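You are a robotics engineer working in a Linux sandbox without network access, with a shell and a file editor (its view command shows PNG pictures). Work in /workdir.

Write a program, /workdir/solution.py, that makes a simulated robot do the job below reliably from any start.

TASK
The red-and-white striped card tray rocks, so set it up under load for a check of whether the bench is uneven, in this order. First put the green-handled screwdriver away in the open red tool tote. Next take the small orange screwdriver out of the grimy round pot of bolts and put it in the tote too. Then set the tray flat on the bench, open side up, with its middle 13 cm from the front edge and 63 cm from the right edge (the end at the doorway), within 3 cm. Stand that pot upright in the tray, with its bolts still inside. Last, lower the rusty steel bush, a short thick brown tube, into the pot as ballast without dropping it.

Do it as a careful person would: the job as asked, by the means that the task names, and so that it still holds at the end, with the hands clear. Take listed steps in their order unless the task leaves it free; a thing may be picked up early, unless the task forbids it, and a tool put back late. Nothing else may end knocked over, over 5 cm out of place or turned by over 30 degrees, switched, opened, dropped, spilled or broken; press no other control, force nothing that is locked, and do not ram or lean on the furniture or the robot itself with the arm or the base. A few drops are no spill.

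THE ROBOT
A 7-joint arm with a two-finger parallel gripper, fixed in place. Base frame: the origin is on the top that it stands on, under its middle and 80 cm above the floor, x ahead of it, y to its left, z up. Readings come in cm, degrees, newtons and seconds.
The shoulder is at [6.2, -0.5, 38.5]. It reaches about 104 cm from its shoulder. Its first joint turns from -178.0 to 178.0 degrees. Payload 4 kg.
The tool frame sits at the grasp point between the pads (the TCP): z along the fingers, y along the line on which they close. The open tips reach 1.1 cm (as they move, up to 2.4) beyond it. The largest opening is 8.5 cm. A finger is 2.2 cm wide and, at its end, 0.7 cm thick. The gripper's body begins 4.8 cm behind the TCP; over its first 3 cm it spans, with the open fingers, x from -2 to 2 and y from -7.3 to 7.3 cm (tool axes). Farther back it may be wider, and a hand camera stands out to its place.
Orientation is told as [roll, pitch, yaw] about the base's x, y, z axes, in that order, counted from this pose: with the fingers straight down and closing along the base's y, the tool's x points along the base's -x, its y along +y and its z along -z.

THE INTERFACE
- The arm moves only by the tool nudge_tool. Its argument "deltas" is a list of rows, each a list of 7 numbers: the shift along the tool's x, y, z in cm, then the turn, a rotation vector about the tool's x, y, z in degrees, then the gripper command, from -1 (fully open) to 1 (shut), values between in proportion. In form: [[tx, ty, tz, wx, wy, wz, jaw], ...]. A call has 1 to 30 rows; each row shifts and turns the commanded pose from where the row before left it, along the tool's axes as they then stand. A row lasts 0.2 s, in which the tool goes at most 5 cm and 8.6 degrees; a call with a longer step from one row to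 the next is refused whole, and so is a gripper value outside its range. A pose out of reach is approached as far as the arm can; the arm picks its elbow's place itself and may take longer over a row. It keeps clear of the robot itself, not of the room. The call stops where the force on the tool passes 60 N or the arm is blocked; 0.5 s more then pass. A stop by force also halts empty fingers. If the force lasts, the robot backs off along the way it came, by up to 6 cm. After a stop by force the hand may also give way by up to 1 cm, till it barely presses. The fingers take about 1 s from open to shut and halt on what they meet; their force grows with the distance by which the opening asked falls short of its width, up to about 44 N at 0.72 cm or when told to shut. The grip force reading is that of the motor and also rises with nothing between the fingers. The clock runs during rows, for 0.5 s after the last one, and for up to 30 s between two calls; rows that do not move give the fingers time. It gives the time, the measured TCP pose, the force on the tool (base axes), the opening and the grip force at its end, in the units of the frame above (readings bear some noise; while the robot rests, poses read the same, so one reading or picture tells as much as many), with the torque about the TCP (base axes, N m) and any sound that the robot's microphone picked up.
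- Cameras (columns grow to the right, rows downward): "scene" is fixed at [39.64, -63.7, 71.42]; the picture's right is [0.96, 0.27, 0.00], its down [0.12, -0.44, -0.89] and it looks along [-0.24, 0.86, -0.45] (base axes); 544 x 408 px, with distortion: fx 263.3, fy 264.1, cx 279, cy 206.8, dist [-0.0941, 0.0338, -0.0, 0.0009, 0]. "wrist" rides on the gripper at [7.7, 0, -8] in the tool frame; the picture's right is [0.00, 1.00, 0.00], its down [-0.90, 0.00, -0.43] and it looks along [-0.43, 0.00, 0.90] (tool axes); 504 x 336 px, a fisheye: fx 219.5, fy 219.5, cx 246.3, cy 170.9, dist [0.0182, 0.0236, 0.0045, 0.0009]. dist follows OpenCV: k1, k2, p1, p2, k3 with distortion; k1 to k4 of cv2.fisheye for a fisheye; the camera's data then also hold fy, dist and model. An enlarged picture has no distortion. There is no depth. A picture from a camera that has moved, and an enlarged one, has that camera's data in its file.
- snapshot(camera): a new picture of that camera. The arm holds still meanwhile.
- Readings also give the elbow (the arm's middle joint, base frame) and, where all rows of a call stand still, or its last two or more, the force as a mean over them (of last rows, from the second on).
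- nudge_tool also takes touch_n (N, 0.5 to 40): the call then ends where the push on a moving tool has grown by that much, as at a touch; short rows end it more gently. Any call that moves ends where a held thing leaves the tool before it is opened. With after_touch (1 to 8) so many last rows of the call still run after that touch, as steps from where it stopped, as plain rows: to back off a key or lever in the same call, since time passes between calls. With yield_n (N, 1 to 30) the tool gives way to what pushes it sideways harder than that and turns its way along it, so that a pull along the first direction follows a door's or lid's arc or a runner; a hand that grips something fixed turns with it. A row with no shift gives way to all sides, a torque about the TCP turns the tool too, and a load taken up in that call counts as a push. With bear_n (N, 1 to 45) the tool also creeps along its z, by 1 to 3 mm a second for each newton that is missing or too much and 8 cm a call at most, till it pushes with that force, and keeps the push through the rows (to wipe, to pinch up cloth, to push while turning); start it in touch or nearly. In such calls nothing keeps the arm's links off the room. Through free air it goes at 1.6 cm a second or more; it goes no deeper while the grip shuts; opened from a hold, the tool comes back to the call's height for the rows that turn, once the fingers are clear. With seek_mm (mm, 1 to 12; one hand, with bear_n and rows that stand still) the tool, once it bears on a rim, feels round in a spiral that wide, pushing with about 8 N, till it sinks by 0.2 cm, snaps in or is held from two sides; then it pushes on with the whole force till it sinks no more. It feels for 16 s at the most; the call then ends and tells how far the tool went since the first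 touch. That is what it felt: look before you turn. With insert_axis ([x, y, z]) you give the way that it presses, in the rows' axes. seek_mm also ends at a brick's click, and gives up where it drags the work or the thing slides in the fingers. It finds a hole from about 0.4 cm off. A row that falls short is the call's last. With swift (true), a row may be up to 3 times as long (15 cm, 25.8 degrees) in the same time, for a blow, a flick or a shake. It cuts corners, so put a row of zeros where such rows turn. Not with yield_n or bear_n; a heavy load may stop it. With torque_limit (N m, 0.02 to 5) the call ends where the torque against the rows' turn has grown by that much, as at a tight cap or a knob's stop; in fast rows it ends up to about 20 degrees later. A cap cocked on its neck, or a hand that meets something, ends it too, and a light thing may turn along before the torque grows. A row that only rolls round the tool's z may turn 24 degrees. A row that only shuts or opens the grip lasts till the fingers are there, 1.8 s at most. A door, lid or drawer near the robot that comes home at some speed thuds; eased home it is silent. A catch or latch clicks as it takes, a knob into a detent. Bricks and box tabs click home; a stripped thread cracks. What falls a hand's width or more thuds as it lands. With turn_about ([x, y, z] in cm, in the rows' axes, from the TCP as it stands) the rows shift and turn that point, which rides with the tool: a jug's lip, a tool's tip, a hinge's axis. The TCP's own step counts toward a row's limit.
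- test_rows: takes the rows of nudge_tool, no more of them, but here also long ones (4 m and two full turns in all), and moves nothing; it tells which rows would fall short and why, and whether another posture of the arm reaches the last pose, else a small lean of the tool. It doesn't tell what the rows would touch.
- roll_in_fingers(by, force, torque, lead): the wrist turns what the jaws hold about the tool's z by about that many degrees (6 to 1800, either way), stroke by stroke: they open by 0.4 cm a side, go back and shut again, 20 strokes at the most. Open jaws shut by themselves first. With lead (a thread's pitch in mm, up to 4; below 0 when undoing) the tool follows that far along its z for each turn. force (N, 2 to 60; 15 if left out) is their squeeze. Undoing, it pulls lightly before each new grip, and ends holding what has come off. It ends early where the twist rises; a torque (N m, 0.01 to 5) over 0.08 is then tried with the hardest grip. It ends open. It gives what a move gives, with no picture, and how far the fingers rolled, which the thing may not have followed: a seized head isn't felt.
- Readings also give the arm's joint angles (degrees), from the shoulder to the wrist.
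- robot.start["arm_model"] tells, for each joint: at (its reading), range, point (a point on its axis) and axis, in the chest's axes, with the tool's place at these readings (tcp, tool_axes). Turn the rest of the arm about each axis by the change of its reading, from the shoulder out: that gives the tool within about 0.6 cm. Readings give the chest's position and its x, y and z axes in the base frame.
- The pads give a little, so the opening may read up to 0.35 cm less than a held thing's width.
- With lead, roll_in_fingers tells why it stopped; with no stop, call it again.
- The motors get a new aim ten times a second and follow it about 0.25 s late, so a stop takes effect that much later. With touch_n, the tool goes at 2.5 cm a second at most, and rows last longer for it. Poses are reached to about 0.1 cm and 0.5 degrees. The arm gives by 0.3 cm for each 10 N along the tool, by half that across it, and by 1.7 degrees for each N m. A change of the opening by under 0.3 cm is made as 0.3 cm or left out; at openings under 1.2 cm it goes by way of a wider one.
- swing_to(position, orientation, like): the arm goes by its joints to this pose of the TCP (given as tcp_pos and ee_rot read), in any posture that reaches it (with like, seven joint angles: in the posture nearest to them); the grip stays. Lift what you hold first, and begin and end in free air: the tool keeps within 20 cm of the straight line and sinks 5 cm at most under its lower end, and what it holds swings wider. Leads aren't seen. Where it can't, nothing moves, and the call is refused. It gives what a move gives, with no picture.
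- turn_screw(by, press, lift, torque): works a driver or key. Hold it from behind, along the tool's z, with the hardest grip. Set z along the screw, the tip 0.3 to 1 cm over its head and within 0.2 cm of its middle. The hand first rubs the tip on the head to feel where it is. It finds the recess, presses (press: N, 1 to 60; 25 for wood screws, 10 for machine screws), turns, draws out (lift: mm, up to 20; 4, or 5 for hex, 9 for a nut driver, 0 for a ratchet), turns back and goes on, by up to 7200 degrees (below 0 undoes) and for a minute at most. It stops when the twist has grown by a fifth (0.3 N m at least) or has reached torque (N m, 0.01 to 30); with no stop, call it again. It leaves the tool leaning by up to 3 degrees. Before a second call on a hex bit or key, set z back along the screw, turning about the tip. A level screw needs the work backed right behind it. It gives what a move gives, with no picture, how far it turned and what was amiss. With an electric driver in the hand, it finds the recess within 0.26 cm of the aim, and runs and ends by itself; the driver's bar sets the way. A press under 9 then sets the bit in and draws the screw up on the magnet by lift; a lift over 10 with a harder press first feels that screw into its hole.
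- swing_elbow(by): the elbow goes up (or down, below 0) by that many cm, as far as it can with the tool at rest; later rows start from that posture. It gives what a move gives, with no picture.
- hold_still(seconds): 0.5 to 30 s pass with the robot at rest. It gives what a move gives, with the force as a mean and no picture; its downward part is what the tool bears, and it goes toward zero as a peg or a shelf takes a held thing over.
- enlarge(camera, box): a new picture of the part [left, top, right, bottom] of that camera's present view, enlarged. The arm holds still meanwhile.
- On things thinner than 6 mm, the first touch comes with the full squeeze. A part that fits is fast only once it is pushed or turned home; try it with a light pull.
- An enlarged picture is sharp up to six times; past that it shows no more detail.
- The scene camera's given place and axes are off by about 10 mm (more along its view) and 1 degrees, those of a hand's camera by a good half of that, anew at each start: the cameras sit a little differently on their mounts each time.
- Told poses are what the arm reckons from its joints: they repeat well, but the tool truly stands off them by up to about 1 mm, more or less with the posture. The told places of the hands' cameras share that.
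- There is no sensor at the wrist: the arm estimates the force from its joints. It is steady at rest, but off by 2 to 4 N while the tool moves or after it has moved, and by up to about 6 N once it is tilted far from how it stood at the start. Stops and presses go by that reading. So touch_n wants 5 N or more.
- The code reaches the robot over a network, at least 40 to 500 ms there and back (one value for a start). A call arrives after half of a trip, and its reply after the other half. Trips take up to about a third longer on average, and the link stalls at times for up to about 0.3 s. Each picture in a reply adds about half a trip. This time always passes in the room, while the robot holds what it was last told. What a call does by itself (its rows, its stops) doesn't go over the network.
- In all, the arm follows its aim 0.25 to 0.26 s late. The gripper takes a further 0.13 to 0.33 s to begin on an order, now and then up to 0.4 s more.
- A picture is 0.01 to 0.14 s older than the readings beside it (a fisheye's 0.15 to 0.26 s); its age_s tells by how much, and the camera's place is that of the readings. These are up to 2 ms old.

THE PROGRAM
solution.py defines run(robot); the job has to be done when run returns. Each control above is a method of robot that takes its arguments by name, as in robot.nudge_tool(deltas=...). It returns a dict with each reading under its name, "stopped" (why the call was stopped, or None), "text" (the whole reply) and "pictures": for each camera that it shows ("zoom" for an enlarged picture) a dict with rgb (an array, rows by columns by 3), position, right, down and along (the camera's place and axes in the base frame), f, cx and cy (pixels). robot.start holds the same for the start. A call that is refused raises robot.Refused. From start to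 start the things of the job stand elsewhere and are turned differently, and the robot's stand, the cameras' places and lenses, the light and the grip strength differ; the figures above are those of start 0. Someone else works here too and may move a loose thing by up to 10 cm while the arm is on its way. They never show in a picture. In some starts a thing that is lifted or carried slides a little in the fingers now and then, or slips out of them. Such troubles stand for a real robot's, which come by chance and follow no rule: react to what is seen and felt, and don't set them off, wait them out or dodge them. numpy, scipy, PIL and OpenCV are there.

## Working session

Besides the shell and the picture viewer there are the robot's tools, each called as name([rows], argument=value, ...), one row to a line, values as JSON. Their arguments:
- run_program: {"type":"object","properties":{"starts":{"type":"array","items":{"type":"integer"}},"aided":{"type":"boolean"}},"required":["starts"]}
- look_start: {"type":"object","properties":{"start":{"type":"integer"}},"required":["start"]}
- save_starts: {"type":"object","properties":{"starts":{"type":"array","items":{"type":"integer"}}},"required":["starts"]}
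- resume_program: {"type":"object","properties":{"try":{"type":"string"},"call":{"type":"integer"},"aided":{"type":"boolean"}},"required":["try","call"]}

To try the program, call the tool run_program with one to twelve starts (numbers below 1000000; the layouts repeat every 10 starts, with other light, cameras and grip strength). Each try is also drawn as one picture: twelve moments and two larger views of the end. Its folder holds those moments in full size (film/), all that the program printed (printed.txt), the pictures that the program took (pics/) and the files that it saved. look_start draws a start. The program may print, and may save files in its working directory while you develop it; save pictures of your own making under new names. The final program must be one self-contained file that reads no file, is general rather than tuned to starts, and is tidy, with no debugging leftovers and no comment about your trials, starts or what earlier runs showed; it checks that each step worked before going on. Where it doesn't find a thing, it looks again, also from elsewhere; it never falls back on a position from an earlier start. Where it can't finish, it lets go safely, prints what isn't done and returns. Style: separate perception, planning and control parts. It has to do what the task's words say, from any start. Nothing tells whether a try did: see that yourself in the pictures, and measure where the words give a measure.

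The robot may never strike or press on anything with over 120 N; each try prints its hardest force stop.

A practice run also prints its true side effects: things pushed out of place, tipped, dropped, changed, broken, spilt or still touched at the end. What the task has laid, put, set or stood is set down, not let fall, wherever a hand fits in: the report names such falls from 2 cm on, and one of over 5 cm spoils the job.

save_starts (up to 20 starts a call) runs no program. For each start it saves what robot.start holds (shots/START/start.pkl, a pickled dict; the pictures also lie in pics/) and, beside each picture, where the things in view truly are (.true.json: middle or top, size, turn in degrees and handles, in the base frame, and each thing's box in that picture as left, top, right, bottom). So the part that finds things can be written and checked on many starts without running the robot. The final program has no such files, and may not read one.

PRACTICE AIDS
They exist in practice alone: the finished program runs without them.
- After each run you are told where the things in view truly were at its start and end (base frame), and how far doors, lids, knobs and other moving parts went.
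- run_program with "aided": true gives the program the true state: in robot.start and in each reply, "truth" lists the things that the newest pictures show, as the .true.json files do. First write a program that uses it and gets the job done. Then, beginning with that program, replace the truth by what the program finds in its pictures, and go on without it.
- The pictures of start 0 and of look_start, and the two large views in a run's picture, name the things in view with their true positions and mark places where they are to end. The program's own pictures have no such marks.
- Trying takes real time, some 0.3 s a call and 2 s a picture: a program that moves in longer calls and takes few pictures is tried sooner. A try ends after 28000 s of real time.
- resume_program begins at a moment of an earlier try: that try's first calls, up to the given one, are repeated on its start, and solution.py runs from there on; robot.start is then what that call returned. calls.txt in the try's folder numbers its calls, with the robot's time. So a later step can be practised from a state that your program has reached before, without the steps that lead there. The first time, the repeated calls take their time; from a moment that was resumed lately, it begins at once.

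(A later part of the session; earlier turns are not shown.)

```bash
cd /workdir; cat src/3_planning.py; cat src/4_control.py
```

```text
# =====================================================================================
# PLANNING: poses in, tool poses and paths out
# =====================================================================================

class Setback(Exception):
    """Something went wrong that a fresh look and another attempt may mend."""


@dataclass
class Grasp:
    tool: np.ndarray
    width: float  # of what comes between the pads
    opening: float  # on the way in and out
    cost: float

    def fits(self, opening):
        """Whether fingers that have shut to this opening hold what they were meant to."""
        return 0.4 * self.width < opening < self.width + 0.7


def rod_grasps(pose, width, slants):
    """Grasps across a round thing that lies or leans, with the fingers slanted towards its tip."""
    way = axes_of(pose)[:, 2]
    down = unit(way * way[2] - UP)
    for slant, roll, bite in itertools.product(slants, (0, -12, 12, -25, 25), (1.2, 1.0, 0.8, 0.6, 0.4, 0.2)):
        below = turn(way, roll) @ down
        axes = turn(np.cross(below, way), slant) @ np.column_stack([-way, np.cross(way, below), below])
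        cost = abs(slant - slants[0]) / 8 + abs(roll) / 12 + 2 * (1.2 - bite)
        yield Grasp(backed_off(frame(pose[:3], axes), Hand.tip(width) - bite), width, width + 1.8, cost)


def wall_grasps(pose, point, outward, cost):
    """Both ways to pinch an upright wall, with the fingertips at a point in the thing's own frame."""
    for side in (-90, 90):
        tips = frame_of(pose) @ frame(point, fingers_down(outward + side))
        yield Grasp(backed_off(tips, Hand.tip(0.0)), 0.3, 2.4, cost)


def tray_grasps(pose):
    for outward, along in itertools.product((0, 90, 180, 270), (0.0, -2.5, 2.5)):
        point = heading(outward) * np.r_[Tray.FOOT, 0] + along * heading(outward + 90) + 0.75 * UP
        yield from wall_grasps(pose, point, outward, abs(along) / 2 + (3.0 if outward % 180 == 0 else 0.0))


def pot_grasps(pose):
    for outward in np.arange(0.0, 360.0, 15.0):
        yield from wall_grasps(pose, Pot.RADIUS * heading(outward) + (Pot.HEIGHT - 3.0) * UP, outward, 0.0)


def bush_grasps(pose):
    width = 2 * BUSH.radius
    if tilt_of(pose) > 45:
        for end in (pose, pose + 180 * np.eye(6)[YAW]):
            yield from rod_grasps(end, width, (0,))
        return
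    for side in np.arange(0.0, 360.0, 15.0):
        tips = frame_of(pose) @ frame(0.5 * UP, fingers_down(side))
        yield Grasp(backed_off(tips, Hand.tip(width)), width, width + 2.2, 0.0)


def grasps_of(shape, pose):
    if shape in SCREWDRIVERS:
        return list(rod_grasps(pose, 2 * shape.radius, (32, 26, 20, 14)))
    return list({TRAY: tray_grasps, POT: pot_grasps, BUSH: bush_grasps}[shape](pose))


def resting(shape, at, spot):
    """A thing's frame, turned as little as can be, when it rests level on a spot."""
    level = UP if at[2, 2] > 0.7 else unit(at[:3, 2] * (1, 1, 0))
    at = frame(spot, aligning(at[:3, 2], level) @ at[:3, :3])
    return shifted(at, (spot[2] - carried(at, shape.surface())[:, 2].min()) * UP)


class World:
    """What is known of the room."""

    def __init__(self):
        self.bench = None
        self.poses = {STAND: np.zeros(6)}

    def set_bench(self, bench):
        self.bench = bench
        self.poses[FLAT_CLUTTER] = self.poses[TALL_CLUTTER] = np.r_[bench.corner, bench.azimuth, 0, 0]

    def inside(self, thing, holder):
        return thing in self.poses and holder in self.poses and holder.holds(self.poses[holder], self.poses[thing])

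    def gap(self, frames, points, ignore=()):
        """For each frame, how near the points that ride with it come to anything on the bench."""
        points = carried(frames, points)
        gaps = np.full(points.shape[:-2], 10.0)
        for shape, pose in self.poses.items():
            if shape not in ignore:
                gaps = np.minimum(gaps, shape.distance(to_local(pose, points)).min(axis=-1))
        return gaps


class Planner:
    APPROACH = 9.0  # a grasp is approached along the fingers from this far

    # Tool poses, in the tote's frame, that thread the hand in between a wall and the carrying bar.
    TOTE_ENTRY = np.array([(-5.0, -8.6, 17.5, -142, 19, -156), (-6.5, -7.4, 14.7, -145, 21, -168),
                           (-8.5, -5.0, 11.8, -114, 38, -160), (-5.0, -4.6, 3.9, -105, 21, -155)])

    def __init__(self, kinematics, world):
        self.kinematics, self.world = kinematics, world
        self.failed = []  # tool poses of grasps that came to nothing

    # ---- the empty hand

    def route(self, start, goal):
        """Waypoints that take the empty hand to a pose, over whatever is in the way."""
        middle = between(start, goal, [0.5])[0]
        spins = self.kinematics.spin(np.array([start, middle, goal]))
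        if abs(wrap(spins[1] - spins[::2].mean())) > 90:
            middle[:3, :3] = middle[:3, :3] @ turn(UP, 180)  # the short way round would cross the wrist's stop
        for height in (0, 18, 24, 30, 36):
            path = [start] + [shifted(f, max(height - f[2, 3], 0) * UP) for f in (start, middle, goal)] + [goal]
            if self.world.gap(sampled(path[1:-1], 10)[1:-1], Hand.points(Hand.MAX_OPENING)).min() > 2.0:
                break
        return path[1:]

    def viewpoint(self, target, distance, slant, spin):
        """A tool pose, with the wrist wound up by about spin, at which the camera looks down on a target.

        slant is the camera's offset from the target for each unit of height; it gives way to the arm's reach.
        """
        tools, costs = [], []
        for inward in np.arange(-0.96, 1.3, 0.12):
            sight = -unit(UP + slant - inward * heading(azimuth_of(target)))
            axes = np.array([aligning(down @ Hand.SIGHT, sight) @ down for down in map(fingers_down, range(0, 360, 10))])
            for farther in (0, 5, 10):
                tools.extend(frame(target - (distance + farther) * sight - axes @ Hand.CAMERA, axes))
                costs.extend([500 * abs(inward) + 15 * farther] * len(axes))
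        tools = np.array(tools)
        costs = np.array(costs) + np.abs(self.kinematics.spin(tools) - spin)
        order = np.argsort(costs)
        for tool in tools[order[self.kinematics.comfort(tools)[order] > 5]]:
            if self.world.gap(tool, Hand.points(Hand.MAX_OPENING)) > 3.0:
                return tool
        raise Setback("there is no place to look from")

    def strain(self, tool, opening, ignore=()):
        """A cost for having the hand come to a pose along its fingers; infinite where it can't."""
        line = between(tool, backed_off(tool, self.APPROACH), [0.0, 0.15, 0.3, 0.6, 1.0])
        comfort = self.kinematics.comfort(line).min()
        if comfort < -15 or carried(tool, Hand.points(opening))[:, 2].min() < 0.15:
            return np.inf
        gap = self.world.gap(line, Hand.points(opening), ignore).min()
        return np.inf if gap < 0.25 else 2 * max(1.5 - gap, 0) + max(10 - comfort, 0) / 5

    def grasp(self, shape, onward=lambda grasp: (0.0, None)):
        """The best grasp of a thing, and what goes with it: onward gives a further cost and its plan."""
        pose, best = self.world.poses[shape], (np.inf, None, None)
        ignore = (FLAT_CLUTTER,) if self.world.bench.measure(pose[:3])[1] > 22 else ()
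        for grasp in sorted(grasps_of(shape, pose), key=lambda g: g.cost):
            cost = grasp.cost + self.strain(grasp.tool, grasp.opening, ignore) if grasp.cost < best[0] else np.inf
            if cost < best[0]:
                cost += sum(2.0 for tool in self.failed if np.less(separation(tool, grasp.tool), (1.5, 8.0)).all())
                further, plan = onward(grasp)
                best = min(best, (cost + further, grasp, plan), key=lambda option: option[0])
        if best[1] is None:
            raise Setback(f"there is no room to grasp the {shape.name}")
        return best[1:]

    # ---- moving a thing across the bench

    def transfer(self, shape, spot, turns):
        """A grasp, and the frame in which the thing is to rest on a spot, turned by one of the turns."""
        start = frame_of(self.world.poses[shape])
        goals = [resting(shape, frame(spot, turn(UP, angle) @ start[:3, :3]), spot) for angle in turns]

        def onward(grasp):
            best = (np.inf, None)
            for angle, goal in zip(turns, goals):
                tool, cost = goal @ np.linalg.inv(start) @ grasp.tool, abs(angle) / 30
                if cost < best[0] and abs(self.kinematics.spin(tool) - self.kinematics.spin(grasp.tool)) < 180:
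                    cost += self.strain(tool, grasp.width + 1.5, (shape,))
                    best = min(best, (cost, goal), key=lambda option: option[0])
            return best
        return self.grasp(shape, onward)

    def carry(self, shape, in_hand, start, goal, room):
        """Level legs that keep a held thing low, with so much room under it, and end above the goal."""
        distance, angle = separation(start, goal)
        line = between(start, goal, np.linspace(0, 1, 2 + int(distance + angle / 8)))
        load, hand = carried(in_hand, shape.surface()), Hand.points(3.0)
        undersides = carried(line, load)[..., 2].min(axis=1)
        height, needed = max(room, undersides[0]), []
        for tool, underside in zip(line, undersides):
            while height < 30:
                lifted = shifted(tool, (height - underside) * UP)
                if (self.world.gap(shifted(lifted, (0.3 - room) * UP), load, (shape,)) > 0.3
                        and self.world.gap(lifted, hand, (shape,)) > 0.25):
                    break
                height += 0.3
            needed.append(height)
        legs, first = [], 0
        while first < len(line) - 1:
            height = max(needed[first:first + (4 if first == 0 else 12)])
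            last = len(line) - 1 if height == needed[-1] else np.searchsorted(needed, height, "right") - 3
            legs.append([shifted(line[i], (height - undersides[i]) * UP) for i in (first, (first + last) // 2, last)])
            first = last
        return legs

    def tray_entry(self, seated, tool):
        """The pot only just fits: frames that dip one edge into the tray, draw it to the wall and level it there."""
        side = heading(self.world.poses[TRAY][YAW] + 90)
        side *= 1 if side @ (seated - tool)[:3, 3] > 0 else -1  # away from the hand, the way that the pot sags
        pivot = np.r_[seated[:2, 3], Tray.HEIGHT] + POT.radius * side
        lean, level = turn(np.cross(UP, side), 10), shifted(seated, 0.8 * UP)
        dipped = frame(pivot - lean @ pivot, lean) @ level
        return [shifted(dipped, 2.0 * UP - 1.2 * side), shifted(dipped, -1.2 * side),
                *(shifted(at, 0.7 * side) for at in (dipped, level, seated))]

    def tray_goal(self, target):
        """Where near the target the tray has the most room, and the things that are in its way there."""
        start, square = self.world.poses[TRAY], self.world.bench.azimuth + 90
        square = start[YAW] + wrap(square - start[YAW], 180)
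        movable = [shape for shape in (BUSH, POT) if not self.world.inside(shape, TRAY)]

        def in_the_way(goal):
            sweep = [pose_of(f) for f in between(frame_of(start), frame_of(goal), np.linspace(0, 1, 12))]
            gaps = {s: [Tray.outside(to_local(p, to_base(self.world.poses[s], s.surface()))).min() for p in sweep]
                    for s in movable}
            return [s for s, gap in gaps.items() if min(gap) < min(1.0, gap[0] - 0.1) or gap[-1] < 1.4]

        offsets = [np.zeros(3)] + [r * heading(a) for r in (0.4, 0.8) for a in range(0, 360, 45)]
        goals = [np.r_[target + offset, square, 0, 0] for offset in offsets]
        return min(((goal, in_the_way(goal)) for goal in goals), key=lambda g: (POT in g[1], BUSH in g[1]))

    def parking_spots(self, shape, tray_goal):
        """Free spots on the front strip that the tray and the pot won't pass over, the nearest first."""
        world, radius = self.world, shape.radius if tilt_of(self.world.poses[shape]) < 45 else shape.reach
        from_right, from_front = np.meshgrid(np.arange(5.0, 100.0), np.arange(radius + 2.5, 23.0 - radius))
        spots = world.bench.point(from_right.ravel(), from_front.ravel())
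        gaps = world.gap(frame(spots, np.eye(3)), np.outer([1.0, 2.0, 5.0], UP), (shape, FLAT_CLUTTER))
        for tray in between(frame_of(world.poses[TRAY]), frame_of(tray_goal), np.linspace(0, 1, 12)):
            gaps = np.minimum(gaps, Tray.outside(to_local(pose_of(tray), spots)))
        if shape is BUSH and POT in world.poses:
            way = np.linspace(world.poses[POT][:3], tray_goal[:3], 12)
            gaps = np.minimum(gaps, np.linalg.norm(spots[:, None] - way, axis=2).min(axis=1) - Pot.RADIUS)
        gaps -= radius
        costs = np.linalg.norm(spots - world.poses[shape][:3], axis=1) + 8 * np.maximum(3.5 - gaps, 0)
        return peaks(spots[gaps > 1.5], -costs[gaps > 1.5], 5, 3.0)

    # ---- the way into the tote

    def tote_path(self, shape, in_hand, opening, waypoints):
        """Bend a way into the tote till hand and screwdriver have room. Gives its cost, the room and the path."""
        tote = frame_of(self.world.poses[TOTE])
        inside = World()
        inside.poses = {s: p for s, p in self.world.poses.items() if s in (TOTE, GREEN, ORANGE) and s is not shape}
        hand, load = Hand.points(opening), carried(in_hand, shape.surface())
        hand, load = thinned(hand[hand[:, 2] > -20], 0.9), thinned(load, 0.7)
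        ends = carried(in_hand, np.outer([shape.sections[0][0], shape.sections[-1][1]], UP))

        def path_of(changes):
            changes = changes.reshape(-1, 6)
            path = tote @ waypoints @ frame(changes[:, :3], Rotation.from_rotvec(changes[:, 3:] / 10).as_matrix())
            return [shifted(path[0], 10 * UP), *path]

        def shortfall(tools, points, margin):
            points = carried(tools, points)
            gaps = np.min([s.distance(to_local(p, points)) for s, p in inside.poses.items()], axis=0)
            return np.sqrt((np.maximum(margin - gaps, 0) ** 4).sum(axis=1) + 1e-9)

        def residuals(changes):
            tools = sampled(path_of(changes), 6)
            hand_low, load_low = (carried(tools, points)[..., 2].min(axis=1) - Tote.FLOOR for points in (hand, load))
            across = to_local(self.world.poses[TOTE], tools[:, :3, 3])[:, 1]
            drops = carried(tools[-1], ends)[:, 2] - Tote.FLOOR - (shape.radius, shape.sections[-1][2])
            return np.concatenate([
                shortfall(tools, hand, 1.3), shortfall(tools, load, 0.9), 5 * np.maximum(0.3 - hand_low, 0),
                5 * np.maximum(-load_low, 0), [5 * load_low[-1]], np.maximum(drops - 1.2, 0),
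                np.maximum(np.abs(across) - Tote.WIDE + 1.0, 0), np.maximum(-self.kinematics.comfort(tools), 0) / 5,
                0.03 * changes])

        fit = least_squares(residuals, np.zeros(6 * len(waypoints)), max_nfev=25, ftol=0.01)
        path = path_of(fit.x)
        return fit.cost, inside.gap(sampled(path, 12), Hand.points(opening)).min(), path

    def tote_entry(self, shape, in_hand, opening, start):
        """The way into the tote, by the side that the screwdriver is turned to if there is room."""
        tote, options = frame_of(self.world.poses[TOTE]), []
        for side, along in itertools.product((1, -1), (0.0, -3.0, -6.0, 3.0)):
            poses = self.TOTE_ENTRY * (1, side, 1, side, 1, side) + along * np.eye(6)[X]
            waypoints = frame(poses[:, :3], axes_of(poses))
            rod = carried(in_hand, shape.surface())
            crowding = max(2.5 - self.world.gap(tote @ waypoints[-1], rod, (TOTE, shape)), 0)
            options.append((separation(start, tote @ waypoints[0])[1] / 30 + abs(along) / 10 + crowding, waypoints))
        plans = []
        for _, waypoints in sorted(options, key=lambda option: option[0]):
            plans.append(self.tote_path(shape, in_hand, opening, waypoints))
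            if plans[-1][0] < 1.0:
                break
        plans = [plan for plan in plans if plan[0] < 6.0 and plan[1] > 0.45]
        if not plans:
            raise Setback(f"the {shape.name} won't go into the tote as it is held")
        return min(plans, key=lambda plan: plan[0])[2]


# =====================================================================================
# CONTROL: the only part that talks to the robot
# =====================================================================================

class Arm:
    LEVEL = np.diag([-1.0, 1.0, -1.0])  # the tool's axes at a told orientation of zero
    BRISK, STEADY, SLOW, CREEP = 4.5, 2.2, 0.5, 0.15  # paces, in cm for each row

    def __init__(self, robot):
        self.robot, self.reply, self.jaw = robot, robot.start, -1.0

    @property
    def tool(self):
        axes = Rotation.from_euler("xyz", self.reply["ee_rot"], degrees=True).as_matrix() @ self.LEVEL
        return frame(np.array(self.reply["tcp_pos"], float), axes)

    @property
    def opening(self):
        return max(float(self.reply["gripper_width"]), 0.0)

    def call(self, control, **arguments):
        try:
            return getattr(self.robot, control)(**arguments)
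        except self.robot.Refused as refusal:
            raise Setback(f"{control} was refused ({refusal})") from refusal

    def rows(self, path, pace):
        """Rows that follow a path; at the faster paces they ease out of each waypoint and into the next."""
        frames, eased = [self.tool], pace > self.SLOW
        for waypoint in path:
            distance, angle = separation(frames[-1], waypoint)
            steps = max(distance / pace, angle / min(8.0, 4.5 * pace))
            if steps > 0.01:
                fractions = np.linspace(0, 1, 1 + int(np.ceil(steps * (1.5 if eased else 1.0))))[1:]
                frames.extend(between(frames[-1], waypoint, fractions ** 2 * (3 - 2 * fractions) if eased else fractions))
        steps = [np.linalg.inv(a) @ b for a, b in zip(frames, frames[1:])]
        return [[*map(float, step[:3, 3]), *map(float, Rotation.from_matrix(step[:3, :3]).as_rotvec(degrees=True)), self.jaw]
                for step in steps]

    def feel_along(self, path, pace, touch=None):
        """Follow a path till it ends or the robot stops; tells whether it was followed to its end."""
        rows, options = self.rows(path, pace), {"touch_n": touch} if touch else {}
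        for first in range(0, len(rows), 30):
            self.reply = self.call("nudge_tool", deltas=rows[first:first + 30], **options)
            if self.reply["stopped"]:
                return False
        distance, angle = separation(self.tool, path[-1])
        return distance < 0.6 and angle < 3.0

    def follow(self, path, pace, touch=None):
        if not self.feel_along(path, pace, touch):
            raise Setback(f"the arm stopped on its way ({self.reply['stopped'] or 'out of reach'})")

    def swing(self, tool, joints):
        """Go by the joints, in free air, to a pose in the posture nearest to the given one."""
        told = Rotation.from_matrix(tool[:3, :3] @ self.LEVEL).as_euler("xyz", degrees=True)
        self.reply = self.call("swing_to", position=tool[:3, 3].tolist(), orientation=told.tolist(), like=joints.tolist())

    def right_elbow(self):
        """Bring the elbow back up where it has drifted to a side; that is defined once the upper arm leans."""
        lean, drift = self.reply["joint angles"][1:3]
        if lean > 15 and 22 < abs(drift) < 90:
            with contextlib.suppress(Setback):
                self.reply = self.call("swing_elbow", by=25.0)

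    def set_opening(self, opening):
        self.jaw = float(np.clip(1 - 2 * opening / Hand.MAX_OPENING, -1, 1))
        self.reply = self.call("nudge_tool", deltas=[[0.0] * 6 + [self.jaw]] * 2)

    def settle(self):
        self.reply = self.call("hold_still", seconds=0.5)


class Camera:
    """The hand's camera."""

    def __init__(self, arm):
        self.arm, self.mount = arm, np.zeros(6)
        lens = arm.reply["pictures"]["wrist"]
        self.focal, self.centre, self.size = lens["f"], np.array([lens["cx"], lens["cy"]]), np.array(lens["rgb"].shape[1::-1])
        told = frame(np.array(lens["position"]), np.column_stack([lens["right"], lens["down"], lens["along"]]))
        self.on_tool = np.linalg.inv(arm.tool) @ told

    def box_round(self, points):
        """The square of the fisheye picture that holds these points, as far as they are in it."""
        local = carried(np.linalg.inv(self.arm.tool @ self.on_tool), points)
        off_axis = np.arctan2(np.hypot(local[:, 0], local[:, 1]), local[:, 2])
        pixels = np.clip(self.centre + self.focal * np.minimum(off_axis, 0.9)[:, None] * unit(local[:, :2]), 0, self.size)
        half = np.clip(np.ptp(pixels, axis=0).max() / 2 + 6, 42, self.size.min() / 2)
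        middle = np.clip((pixels.min(axis=0) + pixels.max(axis=0)) / 2, half, self.size - half)
        return [int(v) for v in (*(middle - half), *(middle + half))]

    def shoot(self, points):
        """A view of some points from where the hand is."""
        self.arm.settle()
        picture = self.arm.call("enlarge", camera="wrist", box=self.box_round(points))["pictures"]["zoom"]
        return View(picture, self.arm.tool, self.arm.opening, self.mount)
```

```bash
cd /workdir; cat src/5_job.py; cat dev/tail.py
```

```text
# =====================================================================================
# THE JOB: look, plan, act and check, step by step
# =====================================================================================

class Scout:
    """Takes the camera about and keeps what is known of the room up to date."""
    NUDGE = 13.0  # how far from its last place a thing is looked for first

    def __init__(self, arm, planner):
        self.arm, self.planner, self.world, self.camera = arm, planner, planner.world, Camera(arm)

    def travel(self, tool):
        self.arm.follow(self.planner.route(self.arm.tool, tool), Arm.BRISK)
        self.arm.right_elbow()

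    def look(self, target, span, distance, slants, spin=None):
        """Views of a round patch of the bench, one at each slant."""
        views = []
        for slant in slants:
            wound = np.clip(self.planner.kinematics.spin(self.arm.tool), -90, 90) if spin is None else spin
            self.travel(self.planner.viewpoint(target, distance, slant, wound))
            views.append(self.camera.shoot(target + ring(span, 0, 12)))
        return views

    def spot_tote(self):
        """Swing the camera out, facing away from the robot, till a large red thing shows."""
        azimuths = list(wrap(azimuth_of(self.arm.tool[:3, 3]) + np.array([0, 50, -50, 100, -100])))
        for _ in range(7):
            azimuth = azimuths.pop(0) if azimuths else 0.0
            tool = frame(60 * heading(azimuth) + 45 * UP, turn(heading(azimuth - 90), 25) @ fingers_down(azimuth))
            self.arm.swing(tool, self.planner.kinematics.joints(tool)[0])
            view = self.camera.shoot(65 * heading(azimuth) + ring(55, 0, 12))
            middle, area = red_patch(view)
            if area > 400 and abs(wrap(azimuth_of(middle) - azimuth)) < 20:
                return view, middle * (1, 1, 0)
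            if area > 100:
                azimuths.insert(0, azimuth_of(middle))
        raise Setback("the tool tote is nowhere in sight")

    def survey(self):
        """Calibrate the camera, and find the tote, the bench's edges and the things on the bench."""
        first, rough = self.spot_tote()
        along, across = heading(azimuth_of(rough)), heading(azimuth_of(rough) + 90)
        strip = self.look(50 * along, 30, 46, [-0.25 * across], 100)
        strip += self.look(44 * along, 30, 48, [0.1 * along], 0)
        strip += self.look(50 * along, 30, 46, [0.25 * across], -100)
        views = [first, *strip]
        for side in (1, -1):
            views += self.look(rough, 32, 52, [0.3 * side * across - 0.45 * along], -50 * side)
        self.camera.mount, agreeing = calibrate_mount(views)
        if agreeing < 100 or not self.note(TOTE, views, rough, 18):
            raise Setback("the tool tote can't be made out")
        bench, score = find_bench(views, self.world.poses[TOTE])
        if score < 0.2:
            raise Setback("the bench's edges can't be made out")
        self.world.set_bench(bench)
        for shape in (TRAY, POT, BUSH, GREEN, ORANGE):
            self.note(shape, strip, 48 * along, 36)

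    def note(self, shape, views, centre, radius):
        """Take down a thing's pose if the views show it near a place. Tells whether they do."""
        sighting = find(shape, views, centre, radius)
        if sighting is None and shape is BUSH and POT in self.world.poses:
            sighting = find_bush_in_pot(views, self.world.poses[POT])
        if sighting is not None:
            self.world.poses[shape] = sighting.pose
        return sighting is not None

    def close_look(self, shape, pose):
        """Two views of a thing from either side of it."""
        tote = self.world.poses[TOTE]
        if shape is not TOTE and Tote.holds(tote, pose):
            side = np.sign(to_local(tote, pose[:3])[1]) * heading(tote[YAW] + 90)
            return self.look(pose[:3], 13, 34, [out * side - 0.4 * heading(tote[YAW]) for out in (0.02, 0.45)])
        slant = 0.36 * heading(self.world.bench.azimuth if shape in (POT, BUSH) else pose[YAW] + 90)
        slant *= np.sign(slant @ (self.arm.tool[:3, 3] - pose[:3])) or 1
        middle = to_base(pose, 4 * UP) if shape is GREEN else pose[:3]
        span, distance = {TOTE: (32, 52), TRAY: (14, 28), GREEN: (14, 28)}.get(shape, (10, 28))
        return self.look(middle, span, distance, [slant, -slant])

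    def inspect(self, shape):
        """Look closely for a thing at its last place, and again if it isn't quite there. Gives the views, or None."""
        for _ in range(3):
            expected = self.world.poses[shape]
            views = self.close_look(shape, expected)
            if not self.note(shape, views, expected[:3], self.NUDGE):
                return None
            if np.linalg.norm(self.world.poses[shape][:3] - expected[:3]) < 3.5:
                break
        return views

    def search(self, shape, spot):
        """Look widely for a thing round a spot, then closely. Gives the close views, or None."""
        slant = 0.3 * heading(self.world.bench.azimuth + 90)
        found = self.note(shape, self.look(spot, 24, 42, [slant, -slant]), spot, 24)
        return self.inspect(shape) if found else None

    def seek(self, shape):
        """Close views of a thing that is near its last place, or None."""
        last = self.world.poses.get(shape)
        return None if last is None else self.inspect(shape) or self.search(shape, last[:3] * (1, 1, 0))

    def locate(self, shape):
        """Close views of a thing, wherever along the bench it is."""
        views = self.seek(shape)
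        for front, right in itertools.product((12.0, 35.0), (62.0, 40.0, 84.0, 20.0)):
            views = views or self.search(shape, self.world.bench.point(right, front))
        if views is None:
            raise Setback(f"the {shape.name} can't be found")
        return views

    def refresh(self, shapes):
        """Find each of some things afresh, in the views of the one before where these show it."""
        views = None
        for shape in shapes:
            last = self.world.poses.get(shape)
            if views is None or last is None or not self.note(shape, views, last[:3], 2.0):
                views = self.locate(shape)

    def keep_track(self, views):
        """Follow the things that some views show to be gone from their places."""
        for shape in (TRAY, POT, BUSH):
            if shape in self.world.poses:
                there = assess(shape, views, frame_of(self.world.poses[shape]))
                if there.seen > 0.5 and there.edges < 0.45:
                    self.note(shape, views, there.pose[:3], self.NUDGE)

    def glance(self, shape, behind=None):
        """Find a thing again from where the hand is, leaving out what is hidden. Tells how far it has moved."""
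        pose = self.world.poses[shape]
        outline = ring(shape.reach + 3, 0, 12) if shape in (TOTE, TRAY) else 1.3 * shape.surface()
        view = self.camera.shoot(to_base(pose, outline))
        if behind is not None:
            view.hide_behind(behind)
        sighting = find_again(shape, view, pose, self.NUDGE if shape in (TOTE, TRAY) else 3.0)
        if not (sighting.score > 0.5 if shape in SCREWDRIVERS else convincing(shape, sighting)):
            raise Setback(f"the {shape.name} isn't where it was")
        self.world.poses[shape] = sighting.pose
        return np.linalg.norm(sighting.pose[:3] - pose[:3])

    def in_hand(self, shape, expected):
        """How the held thing sits in the hand."""
        tool = self.arm.tool
        view = self.camera.shoot(carried(tool @ expected, 1.2 * shape.surface()))
        sighting = find_in_hand(shape, view, tool, expected, self.arm.opening)
        return np.linalg.inv(tool) @ sighting.at if convincing(shape, sighting) else expected


class Handler:
    """Picks things up, carries them and sets them down, checking as it goes. Goals are frames of the thing."""

    def __init__(self, scout):
        self.scout, self.arm, self.planner, self.world = scout, scout.arm, scout.planner, scout.world
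        self.held = self.grasp = self.origin = self.in_hand = None
        self.way_out = []  # tool poses that lead back to free air

    @property
    def at(self):
        return self.arm.tool @ self.in_hand

    def tool_for(self, at):
        return at @ np.linalg.inv(self.in_hand)

    def thread(self, path, touch):
        """Feel the way through a tight place, and remember the way back."""
        for waypoint in path:
            self.way_out.append(self.arm.tool)
            self.arm.follow([waypoint], Arm.SLOW, touch)

    def withdraw(self):
        while self.way_out:
            self.arm.follow(self.way_out[-1:], Arm.SLOW, touch=15)
            self.way_out.pop()

    def take_hold(self, shape, grasp):
        self.grasp, self.in_hand = grasp, np.linalg.inv(grasp.tool) @ frame_of(self.world.poses[shape])
        self.scout.travel(backed_off(grasp.tool, Planner.APPROACH))
        self.arm.set_opening(grasp.opening)
        self.thread([backed_off(grasp.tool, 4.5)], touch=10)
        if self.scout.glance(shape) > 0.7:
            raise Setback(f"the {shape.name} has been moved")
        self.origin = frame_of(self.world.poses[shape])
        self.thread([self.tool_for(self.origin)], touch=10)
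        self.arm.set_opening(0.0)
        if not grasp.fits(self.arm.opening):
            self.arm.set_opening(max(grasp.opening, self.arm.opening + 1.0))
            raise Setback(f"the fingers missed the {shape.name}")
        self.held, self.way_out = shape, []

    def pick_up(self, shape, grasp):
        self.take_hold(shape, grasp)
        self.arm.follow([shifted(self.arm.tool, 1.2 * UP)], Arm.SLOW)

    def check_grip(self):
        """Make sure that the thing is still in the fingers; if not, it is to be looked for below them."""
        self.arm.settle()
        if not self.grasp.fits(self.arm.opening):
            shape, self.held = self.held, None
            self.world.poses[shape] = pose_of(resting(shape, self.at, self.at[:3, 3] * (1, 1, 0)))
            raise Setback(f"the {shape.name} slipped out of the fingers")

    def has_slid(self):
        """Check the hold, and tell whether it has changed. A screwdriver is seen end on, so its grip alone tells."""
        self.check_grip()
        if self.held in SCREWDRIVERS:
            return False
        before, self.in_hand = self.in_hand, self.scout.in_hand(self.held, self.in_hand)
        return np.greater(separation(before, self.in_hand), (0.6, 6.0)).any()

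    def carry(self, goal):
        """Bring the held thing to above a goal, planning anew whenever it has slid in the fingers."""
        room = 4.0 if self.held in SCREWDRIVERS else 1.2
        for _ in range(6):
            for rise, *leg in self.planner.carry(self.held, self.in_hand, self.arm.tool, self.tool_for(goal), room):
                self.arm.follow([rise], Arm.STEADY)
                if self.has_slid():
                    break
                for waypoint in leg:
                    self.arm.follow([waypoint], Arm.STEADY)
                    self.arm.right_elbow()
            else:
                if not self.has_slid():
                    return
        raise Setback(f"the {self.held.name} keeps sliding in the fingers")

    def glance(self, shape):
        return self.scout.glance(shape, carried(self.at, self.held.surface()))

    def lower(self, goal, creep):
        """Go down to a goal, creeping over the last of the way, till the thing rests. Tells how far short that is."""
        tool = self.tool_for(goal)
        self.way_out.append(self.arm.tool)
        if (self.arm.tool - tool)[2, 3] > creep:
            self.arm.feel_along([shifted(tool, creep * UP)], Arm.SLOW, touch=10)
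        for _ in range(2):  # a touch that comes early is tried a second time
            self.arm.feel_along([shifted(tool, -0.5 * UP)], Arm.CREEP, touch=6)
            if (self.arm.tool - tool)[2, 3] < 0.5:
                break
        self.check_grip()
        return (self.arm.tool - tool)[2, 3]

    def let_go(self, gap=1.5, straight_back=True):
        self.world.poses[self.held] = pose_of(self.at)
        self.held = self.grasp = None
        if straight_back:
            self.way_out = [backed_off(self.arm.tool, Planner.APPROACH)]
        self.arm.set_opening(self.arm.opening + gap)
        self.withdraw()
        self.arm.set_opening(Hand.MAX_OPENING)

    def set_down(self, goal, creep=0.8, allowed=0.8):
        """Set the thing down from above its goal, unless it meets something by more than is allowed too early."""
        self.arm.follow([self.tool_for(shifted(goal, (self.at - goal)[2, 3] * UP))], Arm.SLOW)
        if self.lower(goal, creep) > allowed:
            raise Setback(f"something is in the way of the {self.held.name}")
        self.let_go()

    def recover(self):
        """Get the hand back into free air, open, with what it held set down where it came from."""
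        if self.grasp is not None:
            self.planner.failed.append(self.grasp.tool)
        for last_resort in (False, False, True):
            with contextlib.suppress(Setback):
                if self.held is not None:
                    self.check_grip()
                if last_resort and self.held is not None:
                    self.origin = resting(self.held, self.at, self.at[:3, 3] * (1, 1, 0))
                else:
                    self.withdraw()
                    if self.held is not None:
                        self.carry(self.origin)
                if self.held is not None:
                    self.set_down(self.origin, allowed=np.inf)
                self.grasp = None
                return self.arm.set_opening(Hand.MAX_OPENING)


class Job:
    TRAY_FROM_RIGHT, TRAY_FROM_FRONT = 63.0, 13.0
    TURNS = (0, -30, 30, -60, 60, -90, 90)  # by which a round thing may be turned on its way
    STEPS = ("green screwdriver in the tote", "orange screwdriver in the tote", "tray at its place",
             "pot upright in the tray", "bush in the pot")
    MOVES, SETBACKS = 30, 6  # the most moves in all, and the most setbacks in a row

    def __init__(self, robot):
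        self.world = World()
        self.planner = Planner(Kinematics(robot.start), self.world)
        self.scout = Scout(Arm(robot), self.planner)
        self.hand = Handler(self.scout)
        self.done = 0  # how many of the steps have been seen to be done
        self.laid_in_tote = set()

    # ---- what is to be so

    @property
    def target(self):
        return self.world.bench.point(self.TRAY_FROM_RIGHT, self.TRAY_FROM_FRONT)

    def is_put_away(self, shape):
        """Look for a screwdriver. One that was felt to reach the tote's floor may be hidden under the bar."""
        views = self.scout.seek(shape) if shape in self.laid_in_tote else self.scout.locate(shape)
        if views is None:
            return True
        self.scout.keep_track(views)
        return self.world.inside(shape, TOTE)

    def tray_is_set(self):
        return np.linalg.norm(self.world.poses[TRAY][:3] - self.target) < 2.2

    def pot_is_seated(self):
        pot = self.world.poses[POT]
        return self.world.inside(POT, TRAY) and pot[Z] < Tray.FLOOR + 0.5 and tilt_of(pot) < 4.0

    # ---- the moves

    def put_away(self, shape):
        hand = self.hand
        self.laid_in_tote.discard(shape)
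        hand.grasp = grasp = self.planner.grasp(shape)[0]
        in_hand = np.linalg.inv(grasp.tool) @ frame_of(self.world.poses[shape])
        path = self.planner.tote_entry(shape, in_hand, grasp.width + 1.0, grasp.tool)
        hand.pick_up(shape, grasp)
        hand.carry(path[1] @ in_hand)
        for _ in range(3):
            if hand.glance(TOTE) < 0.5:
                break
            path = self.planner.tote_entry(shape, in_hand, grasp.width + 1.0, path[0])
            hand.carry(path[1] @ in_hand)
        hand.way_out = [path[0]]
        hand.thread([*path[1:-1], between(path[-2], path[-1], [0.8])[0]], touch=12)
        if hand.lower(path[-1] @ in_hand, np.inf) > 2.0:
            raise Setback(f"the {shape.name} didn't reach the tote's floor")
        self.laid_in_tote.add(shape)
        hand.let_go(1.0, straight_back=False)

    def move(self, shape, grasp, goal):
        self.hand.pick_up(shape, grasp)
        self.hand.carry(goal)
        self.hand.set_down(goal)

    def park(self, shape, tray_goal):
        """Set a thing aside that is in the tray's way."""
        for spot in self.planner.parking_spots(shape, tray_goal):
            try:
                plan = self.planner.transfer(shape, spot, self.TURNS)
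            except Setback:
                continue
            return self.move(shape, *plan)
        raise Setback(f"there is no room to set the {shape.name} aside")

    def set_tray(self):
        goal, in_the_way = self.planner.tray_goal(self.target)
        if in_the_way:
            self.park(in_the_way[0], goal)
        elif self.world.inside(POT, TRAY) or self.world.inside(BUSH, TRAY):
            self.slide_tray(frame_of(goal))
        else:
            self.move(TRAY, *self.planner.transfer(TRAY, goal[:3], [goal[YAW] - self.world.poses[TRAY][YAW]]))

    def slide_tray(self, goal):
        """A tray with a load in it is too heavy to lift by a wall, so it is drawn along the bench."""
        hand, load = self.hand, [shape for shape in (POT, BUSH) if self.world.inside(shape, TRAY)]
        hand.take_hold(TRAY, self.planner.grasp(TRAY)[0])
        hand.arm.feel_along([shifted(hand.tool_for(goal), 0.1 * UP)], Arm.SLOW, touch=30)
        for shape in load:
            self.world.poses[shape] = pose_of(hand.at @ np.linalg.inv(hand.origin) @ frame_of(self.world.poses[shape]))
        hand.let_go()

    def stand_pot(self):
        hand = self.hand
        if self.world.inside(BUSH, TRAY) and not self.world.inside(BUSH, POT):
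            return self.park(BUSH, self.world.poses[TRAY])
        grasp, goal = self.planner.transfer(POT, self.world.poses[TRAY][:3] + Tray.FLOOR * UP, self.TURNS)
        hand.pick_up(POT, grasp)
        hand.carry(goal)
        if hand.glance(TRAY) > 2.0 or not self.tray_is_set():
            raise Setback("the card tray has been moved")
        goal[:2, 3] = self.world.poses[TRAY][:2]
        *entry, seated = self.planner.tray_entry(goal, hand.arm.tool)
        hand.thread([hand.tool_for(at) for at in entry], touch=10)
        if hand.lower(seated, np.inf) > 0.7:
            raise Setback("the pot didn't reach the tray's floor")
        hand.let_go()

    def lower_bush(self):
        hand, pot = self.hand, self.world.poses[POT]
        grasp, goal = self.planner.transfer(BUSH, pot[:3] + Pot.FLOOR * UP, self.TURNS)
        hand.pick_up(BUSH, grasp)
        hand.carry(goal)
        if hand.glance(POT) > 1.0:
            raise Setback("the pot has been moved")
        goal[:2, 3] = self.world.poses[POT][:2]
        hand.set_down(goal, creep=2.6, allowed=3.5)  # it comes to rest on the bolts

    # ---- the order of things

    def next_move(self, look_for_tote):
        """Look at what matters now, and give the move that comes next; None when all is done."""
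        if self.world.bench is None:
            return self.scout.survey
        for shape in SCREWDRIVERS[self.done:]:
            if look_for_tote:
                self.scout.locate(TOTE)
            if not self.is_put_away(shape):
                return functools.partial(self.put_away, shape)
            self.done, look_for_tote = self.done + 1, False
        self.done = len(SCREWDRIVERS)
        self.scout.refresh((TRAY, POT, BUSH))
        for is_done, move in ((self.tray_is_set(), self.set_tray), (self.pot_is_seated(), self.stand_pot),
                              (self.world.inside(BUSH, POT), self.lower_bush)):
            if not is_done:
                return move
            self.done += 1
        return None

    def do(self):
        """Work till all steps are done or there is no way on. Gives the steps that are left."""
        setbacks = 0
        for _ in range(self.MOVES):
            try:
                move = self.next_move(look_for_tote=setbacks > 0)
                if move is None:
                    break
                move()
                setbacks = 0
            except Setback as setback:
                print(f"Setback: {setback}")
                self.hand.recover()
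                setbacks += 1
                if setbacks == self.SETBACKS:
                    break
        return self.STEPS[self.done:]


def run(robot):
    left = Job(robot).do()
    print("Not done: " + "; ".join(left) if left else "The job is done.")


# ---------------- development logging
import pickle as _pk, time as _tm, traceback as _tb
np.set_printoptions(suppress=True, precision=2, linewidth=220)
_LOG = open("log.txt", "w"); _VIEWS = []; _ST = {"truth": {}, "n": 0, "t0": _tm.time()}
_NAMES = {"green screwdriver": GREEN, "small orange screwdriver": ORANGE, "striped card tray": TRAY, "grimy bolt pot": POT, "rusty steel bush": BUSH, "open red tool tote": TOTE}
def _log(*a):
    print(*a, file=_LOG, flush=True)
def _centre(shape, pose):
    off = {GREEN: 5.45, ORANGE: 2.6, TRAY: 1.05, POT: 3.3, BUSH: 0, TOTE: 9}[shape]
    return to_base(pose, (0, 0, off))
def _s(shape, s):
    if s is None: return "None"
    t = _ST["truth"].get(shape)
    e = "" if t is None else f" ERR {_centre(shape, s.pose) - t['centre']} tyaw {t['yaw']} ttilt {t['tilt']}/{tilt_of(s.pose):.0f}"
    return f"{s.pose} e{s.edges:.2f} c{s.colour:.2f} s{s.seen:.2f}{e}"
class _Proxy:
    def __init__(s, r): s._r = r; s.start = r.start; s.Refused = r.Refused
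    def __getattr__(s, name):
        f = getattr(s._r, name)
        def call(**k):
            try: r = f(**k)
            except s.Refused as e:
                _log("   REFUSED", name, e); raise
            _ST["n"] += 1
            for t in r.get("truth") or []:
                if t["name"] in _NAMES and "centre" in t:
                    sh = _NAMES[t["name"]]; o = _ST["truth"].get(sh); H = _ST.get("hand")
                    if H is not None and H.held is sh:
                        ax = Rotation.from_euler("xyz", r["ee_rot"], degrees=True).as_matrix() @ Arm.LEVEL if "ee_rot" in r else None
                        if ax is not None:
                            rel = (np.array(t["centre"]) - r["tcp_pos"]) @ ax
                            if _ST.get("rel") is None or np.abs(rel - _ST["rel"]).max() > 0.3:
                                _log(f"      truth in hand {rel} at {t['centre']} tilt {t['tilt']}"); _ST["rel"] = rel
                    elif o and (np.abs(np.subtract(o["centre"], t["centre"])).max() > 0.25 or abs(o["tilt"] - t["tilt"]) > 1):
                        _log(f"      truth {t['name']}: {o['centre']} -> {t['centre']} yaw {t['yaw']} tilt {t['tilt']}")
                    _ST["truth"][_NAMES[t["name"]]] = t
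            if name == "enlarge":
                _ST["last_truth"] = r.get("truth")
            elif name != "hold_still":
                _log(f"   #{_ST['n']} {name[:5]} {len(k.get('deltas', []))} {k.get('touch_n', '')} t{r['time']} p{r['tcp_pos']} r{r['ee_rot']} F{r['force']} w{r['gripper_width']}/{r['gripper_force']} q {[round(q) for q in r['joint angles'][1:]]}", (r["stopped"] or "")[:40], r.get("sound") or r.get("sounds") or "")
                if r["stopped"] and "as much as was asked" not in r["stopped"]: _log("      TEXT", r["stopped"])
            return r
        return call
_View = View
class View(_View):
    def __init__(s, picture, tool, opening, mount):
        super().__init__(picture, tool, opening, mount)
        s.id = len(_VIEWS)
        _VIEWS.append(dict(picture=picture, tool=tool, opening=opening, mount=mount, truth=_ST.get("last_truth"), call=_ST["n"]))
def _wrap_find(name):
    f = globals()[name]
    def g(*a, **k):
        t = _tm.process_time(); r = f(*a, **k)
        shape = a[0] if not isinstance(a[0], list) else {"find_tote": TOTE, "find_tray": TRAY, "find_pot": POT}.get(name, BUSH)
        views = a[0] if isinstance(a[0], list) else a[1] if isinstance(a[1], list) else [a[1]]
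        _log(f" {name} {shape.name} v{[v.id for v in views]} {_s(shape, r)} {_tm.process_time() - t:.1f}s")
        return r
    globals()[name] = g
for _n in [n for n in list(globals()) if n.startswith("find_") and n not in ("find_bench", "find_border")]: _wrap_find(_n)
def _wrap_method(cls, name, result=True):
    f = getattr(cls, name)
    def fmt(x):
        if hasattr(x, "name"): return x.name
        if isinstance(x, Grasp): return f"Grasp({pose_of(x.tool)[:3]} z{x.tool[:3,2]} x{x.tool[:3,0]} c{x.cost:.1f})"
        if isinstance(x, np.ndarray): return f"F({x[:3,3]} z{x[:3,2]})" if x.shape == (4, 4) else str(x) if x.size < 8 else "arr"
        if isinstance(x, (tuple, list)): return "(" + ", ".join(map(fmt, x)) + ")"
        if isinstance(x, float): return f"{x:.2f}"
        return str(x)[:60]
    def g(s, *a, **k):
        t = _tm.process_time()
        if not result and name not in ("withdraw", "check_grip", "thread"): _log(f"{name.upper()} {fmt(a)}")
        try: r = f(s, *a, **k)
        except Setback as e:
            if not getattr(e, "logged", 0): _log(f"!! SETBACK in {name}: {e}"); e.logged = 1
            raise
        if result: _log(f" {name} {fmt(a[:1])} -> {fmt(r)} {_tm.process_time() - t:.1f}s")
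        return r
    setattr(cls, name, g)
for _c, _ns, _r in ((Job, "put_away park set_tray stand_pot lower_bush slide_tray", False), (Handler, "take_hold set_down let_go recover thread withdraw carry check_grip", False), (Handler, "lower", True),
                    (Scout, "locate survey search", False), (Scout, "in_hand glance", True), (Planner, "grasp tray_goal parking_spots tote_path", True)):
    for _n in _ns.split():
        if hasattr(_c, _n): _wrap_method(_c, _n, _r)
_convincing = convincing
def convincing(shape, s, *a, **k):
    r = _convincing(shape, s, *a, **k)
    import sys
    who = sys._getframe(1).f_code.co_name
    if False: _log(f"  conv[{who}] {shape.name} {r} {_s(shape, s)}")
    return r
_hi = Handler.__init__
def _hinit(s, *a): _hi(s, *a); _ST["hand"] = s
Handler.__init__ = _hinit
_run = run
def run(robot):
    try: _run(_Proxy(robot))
    except Exception:
        _log(_tb.format_exc()); print(_tb.format_exc()[-600:])
    finally:
        _log("real", round(_tm.time() - _ST["t0"]), "cpu", round(_tm.process_time()))
        _pk.dump(_VIEWS, open("views.pkl", "wb"))
```

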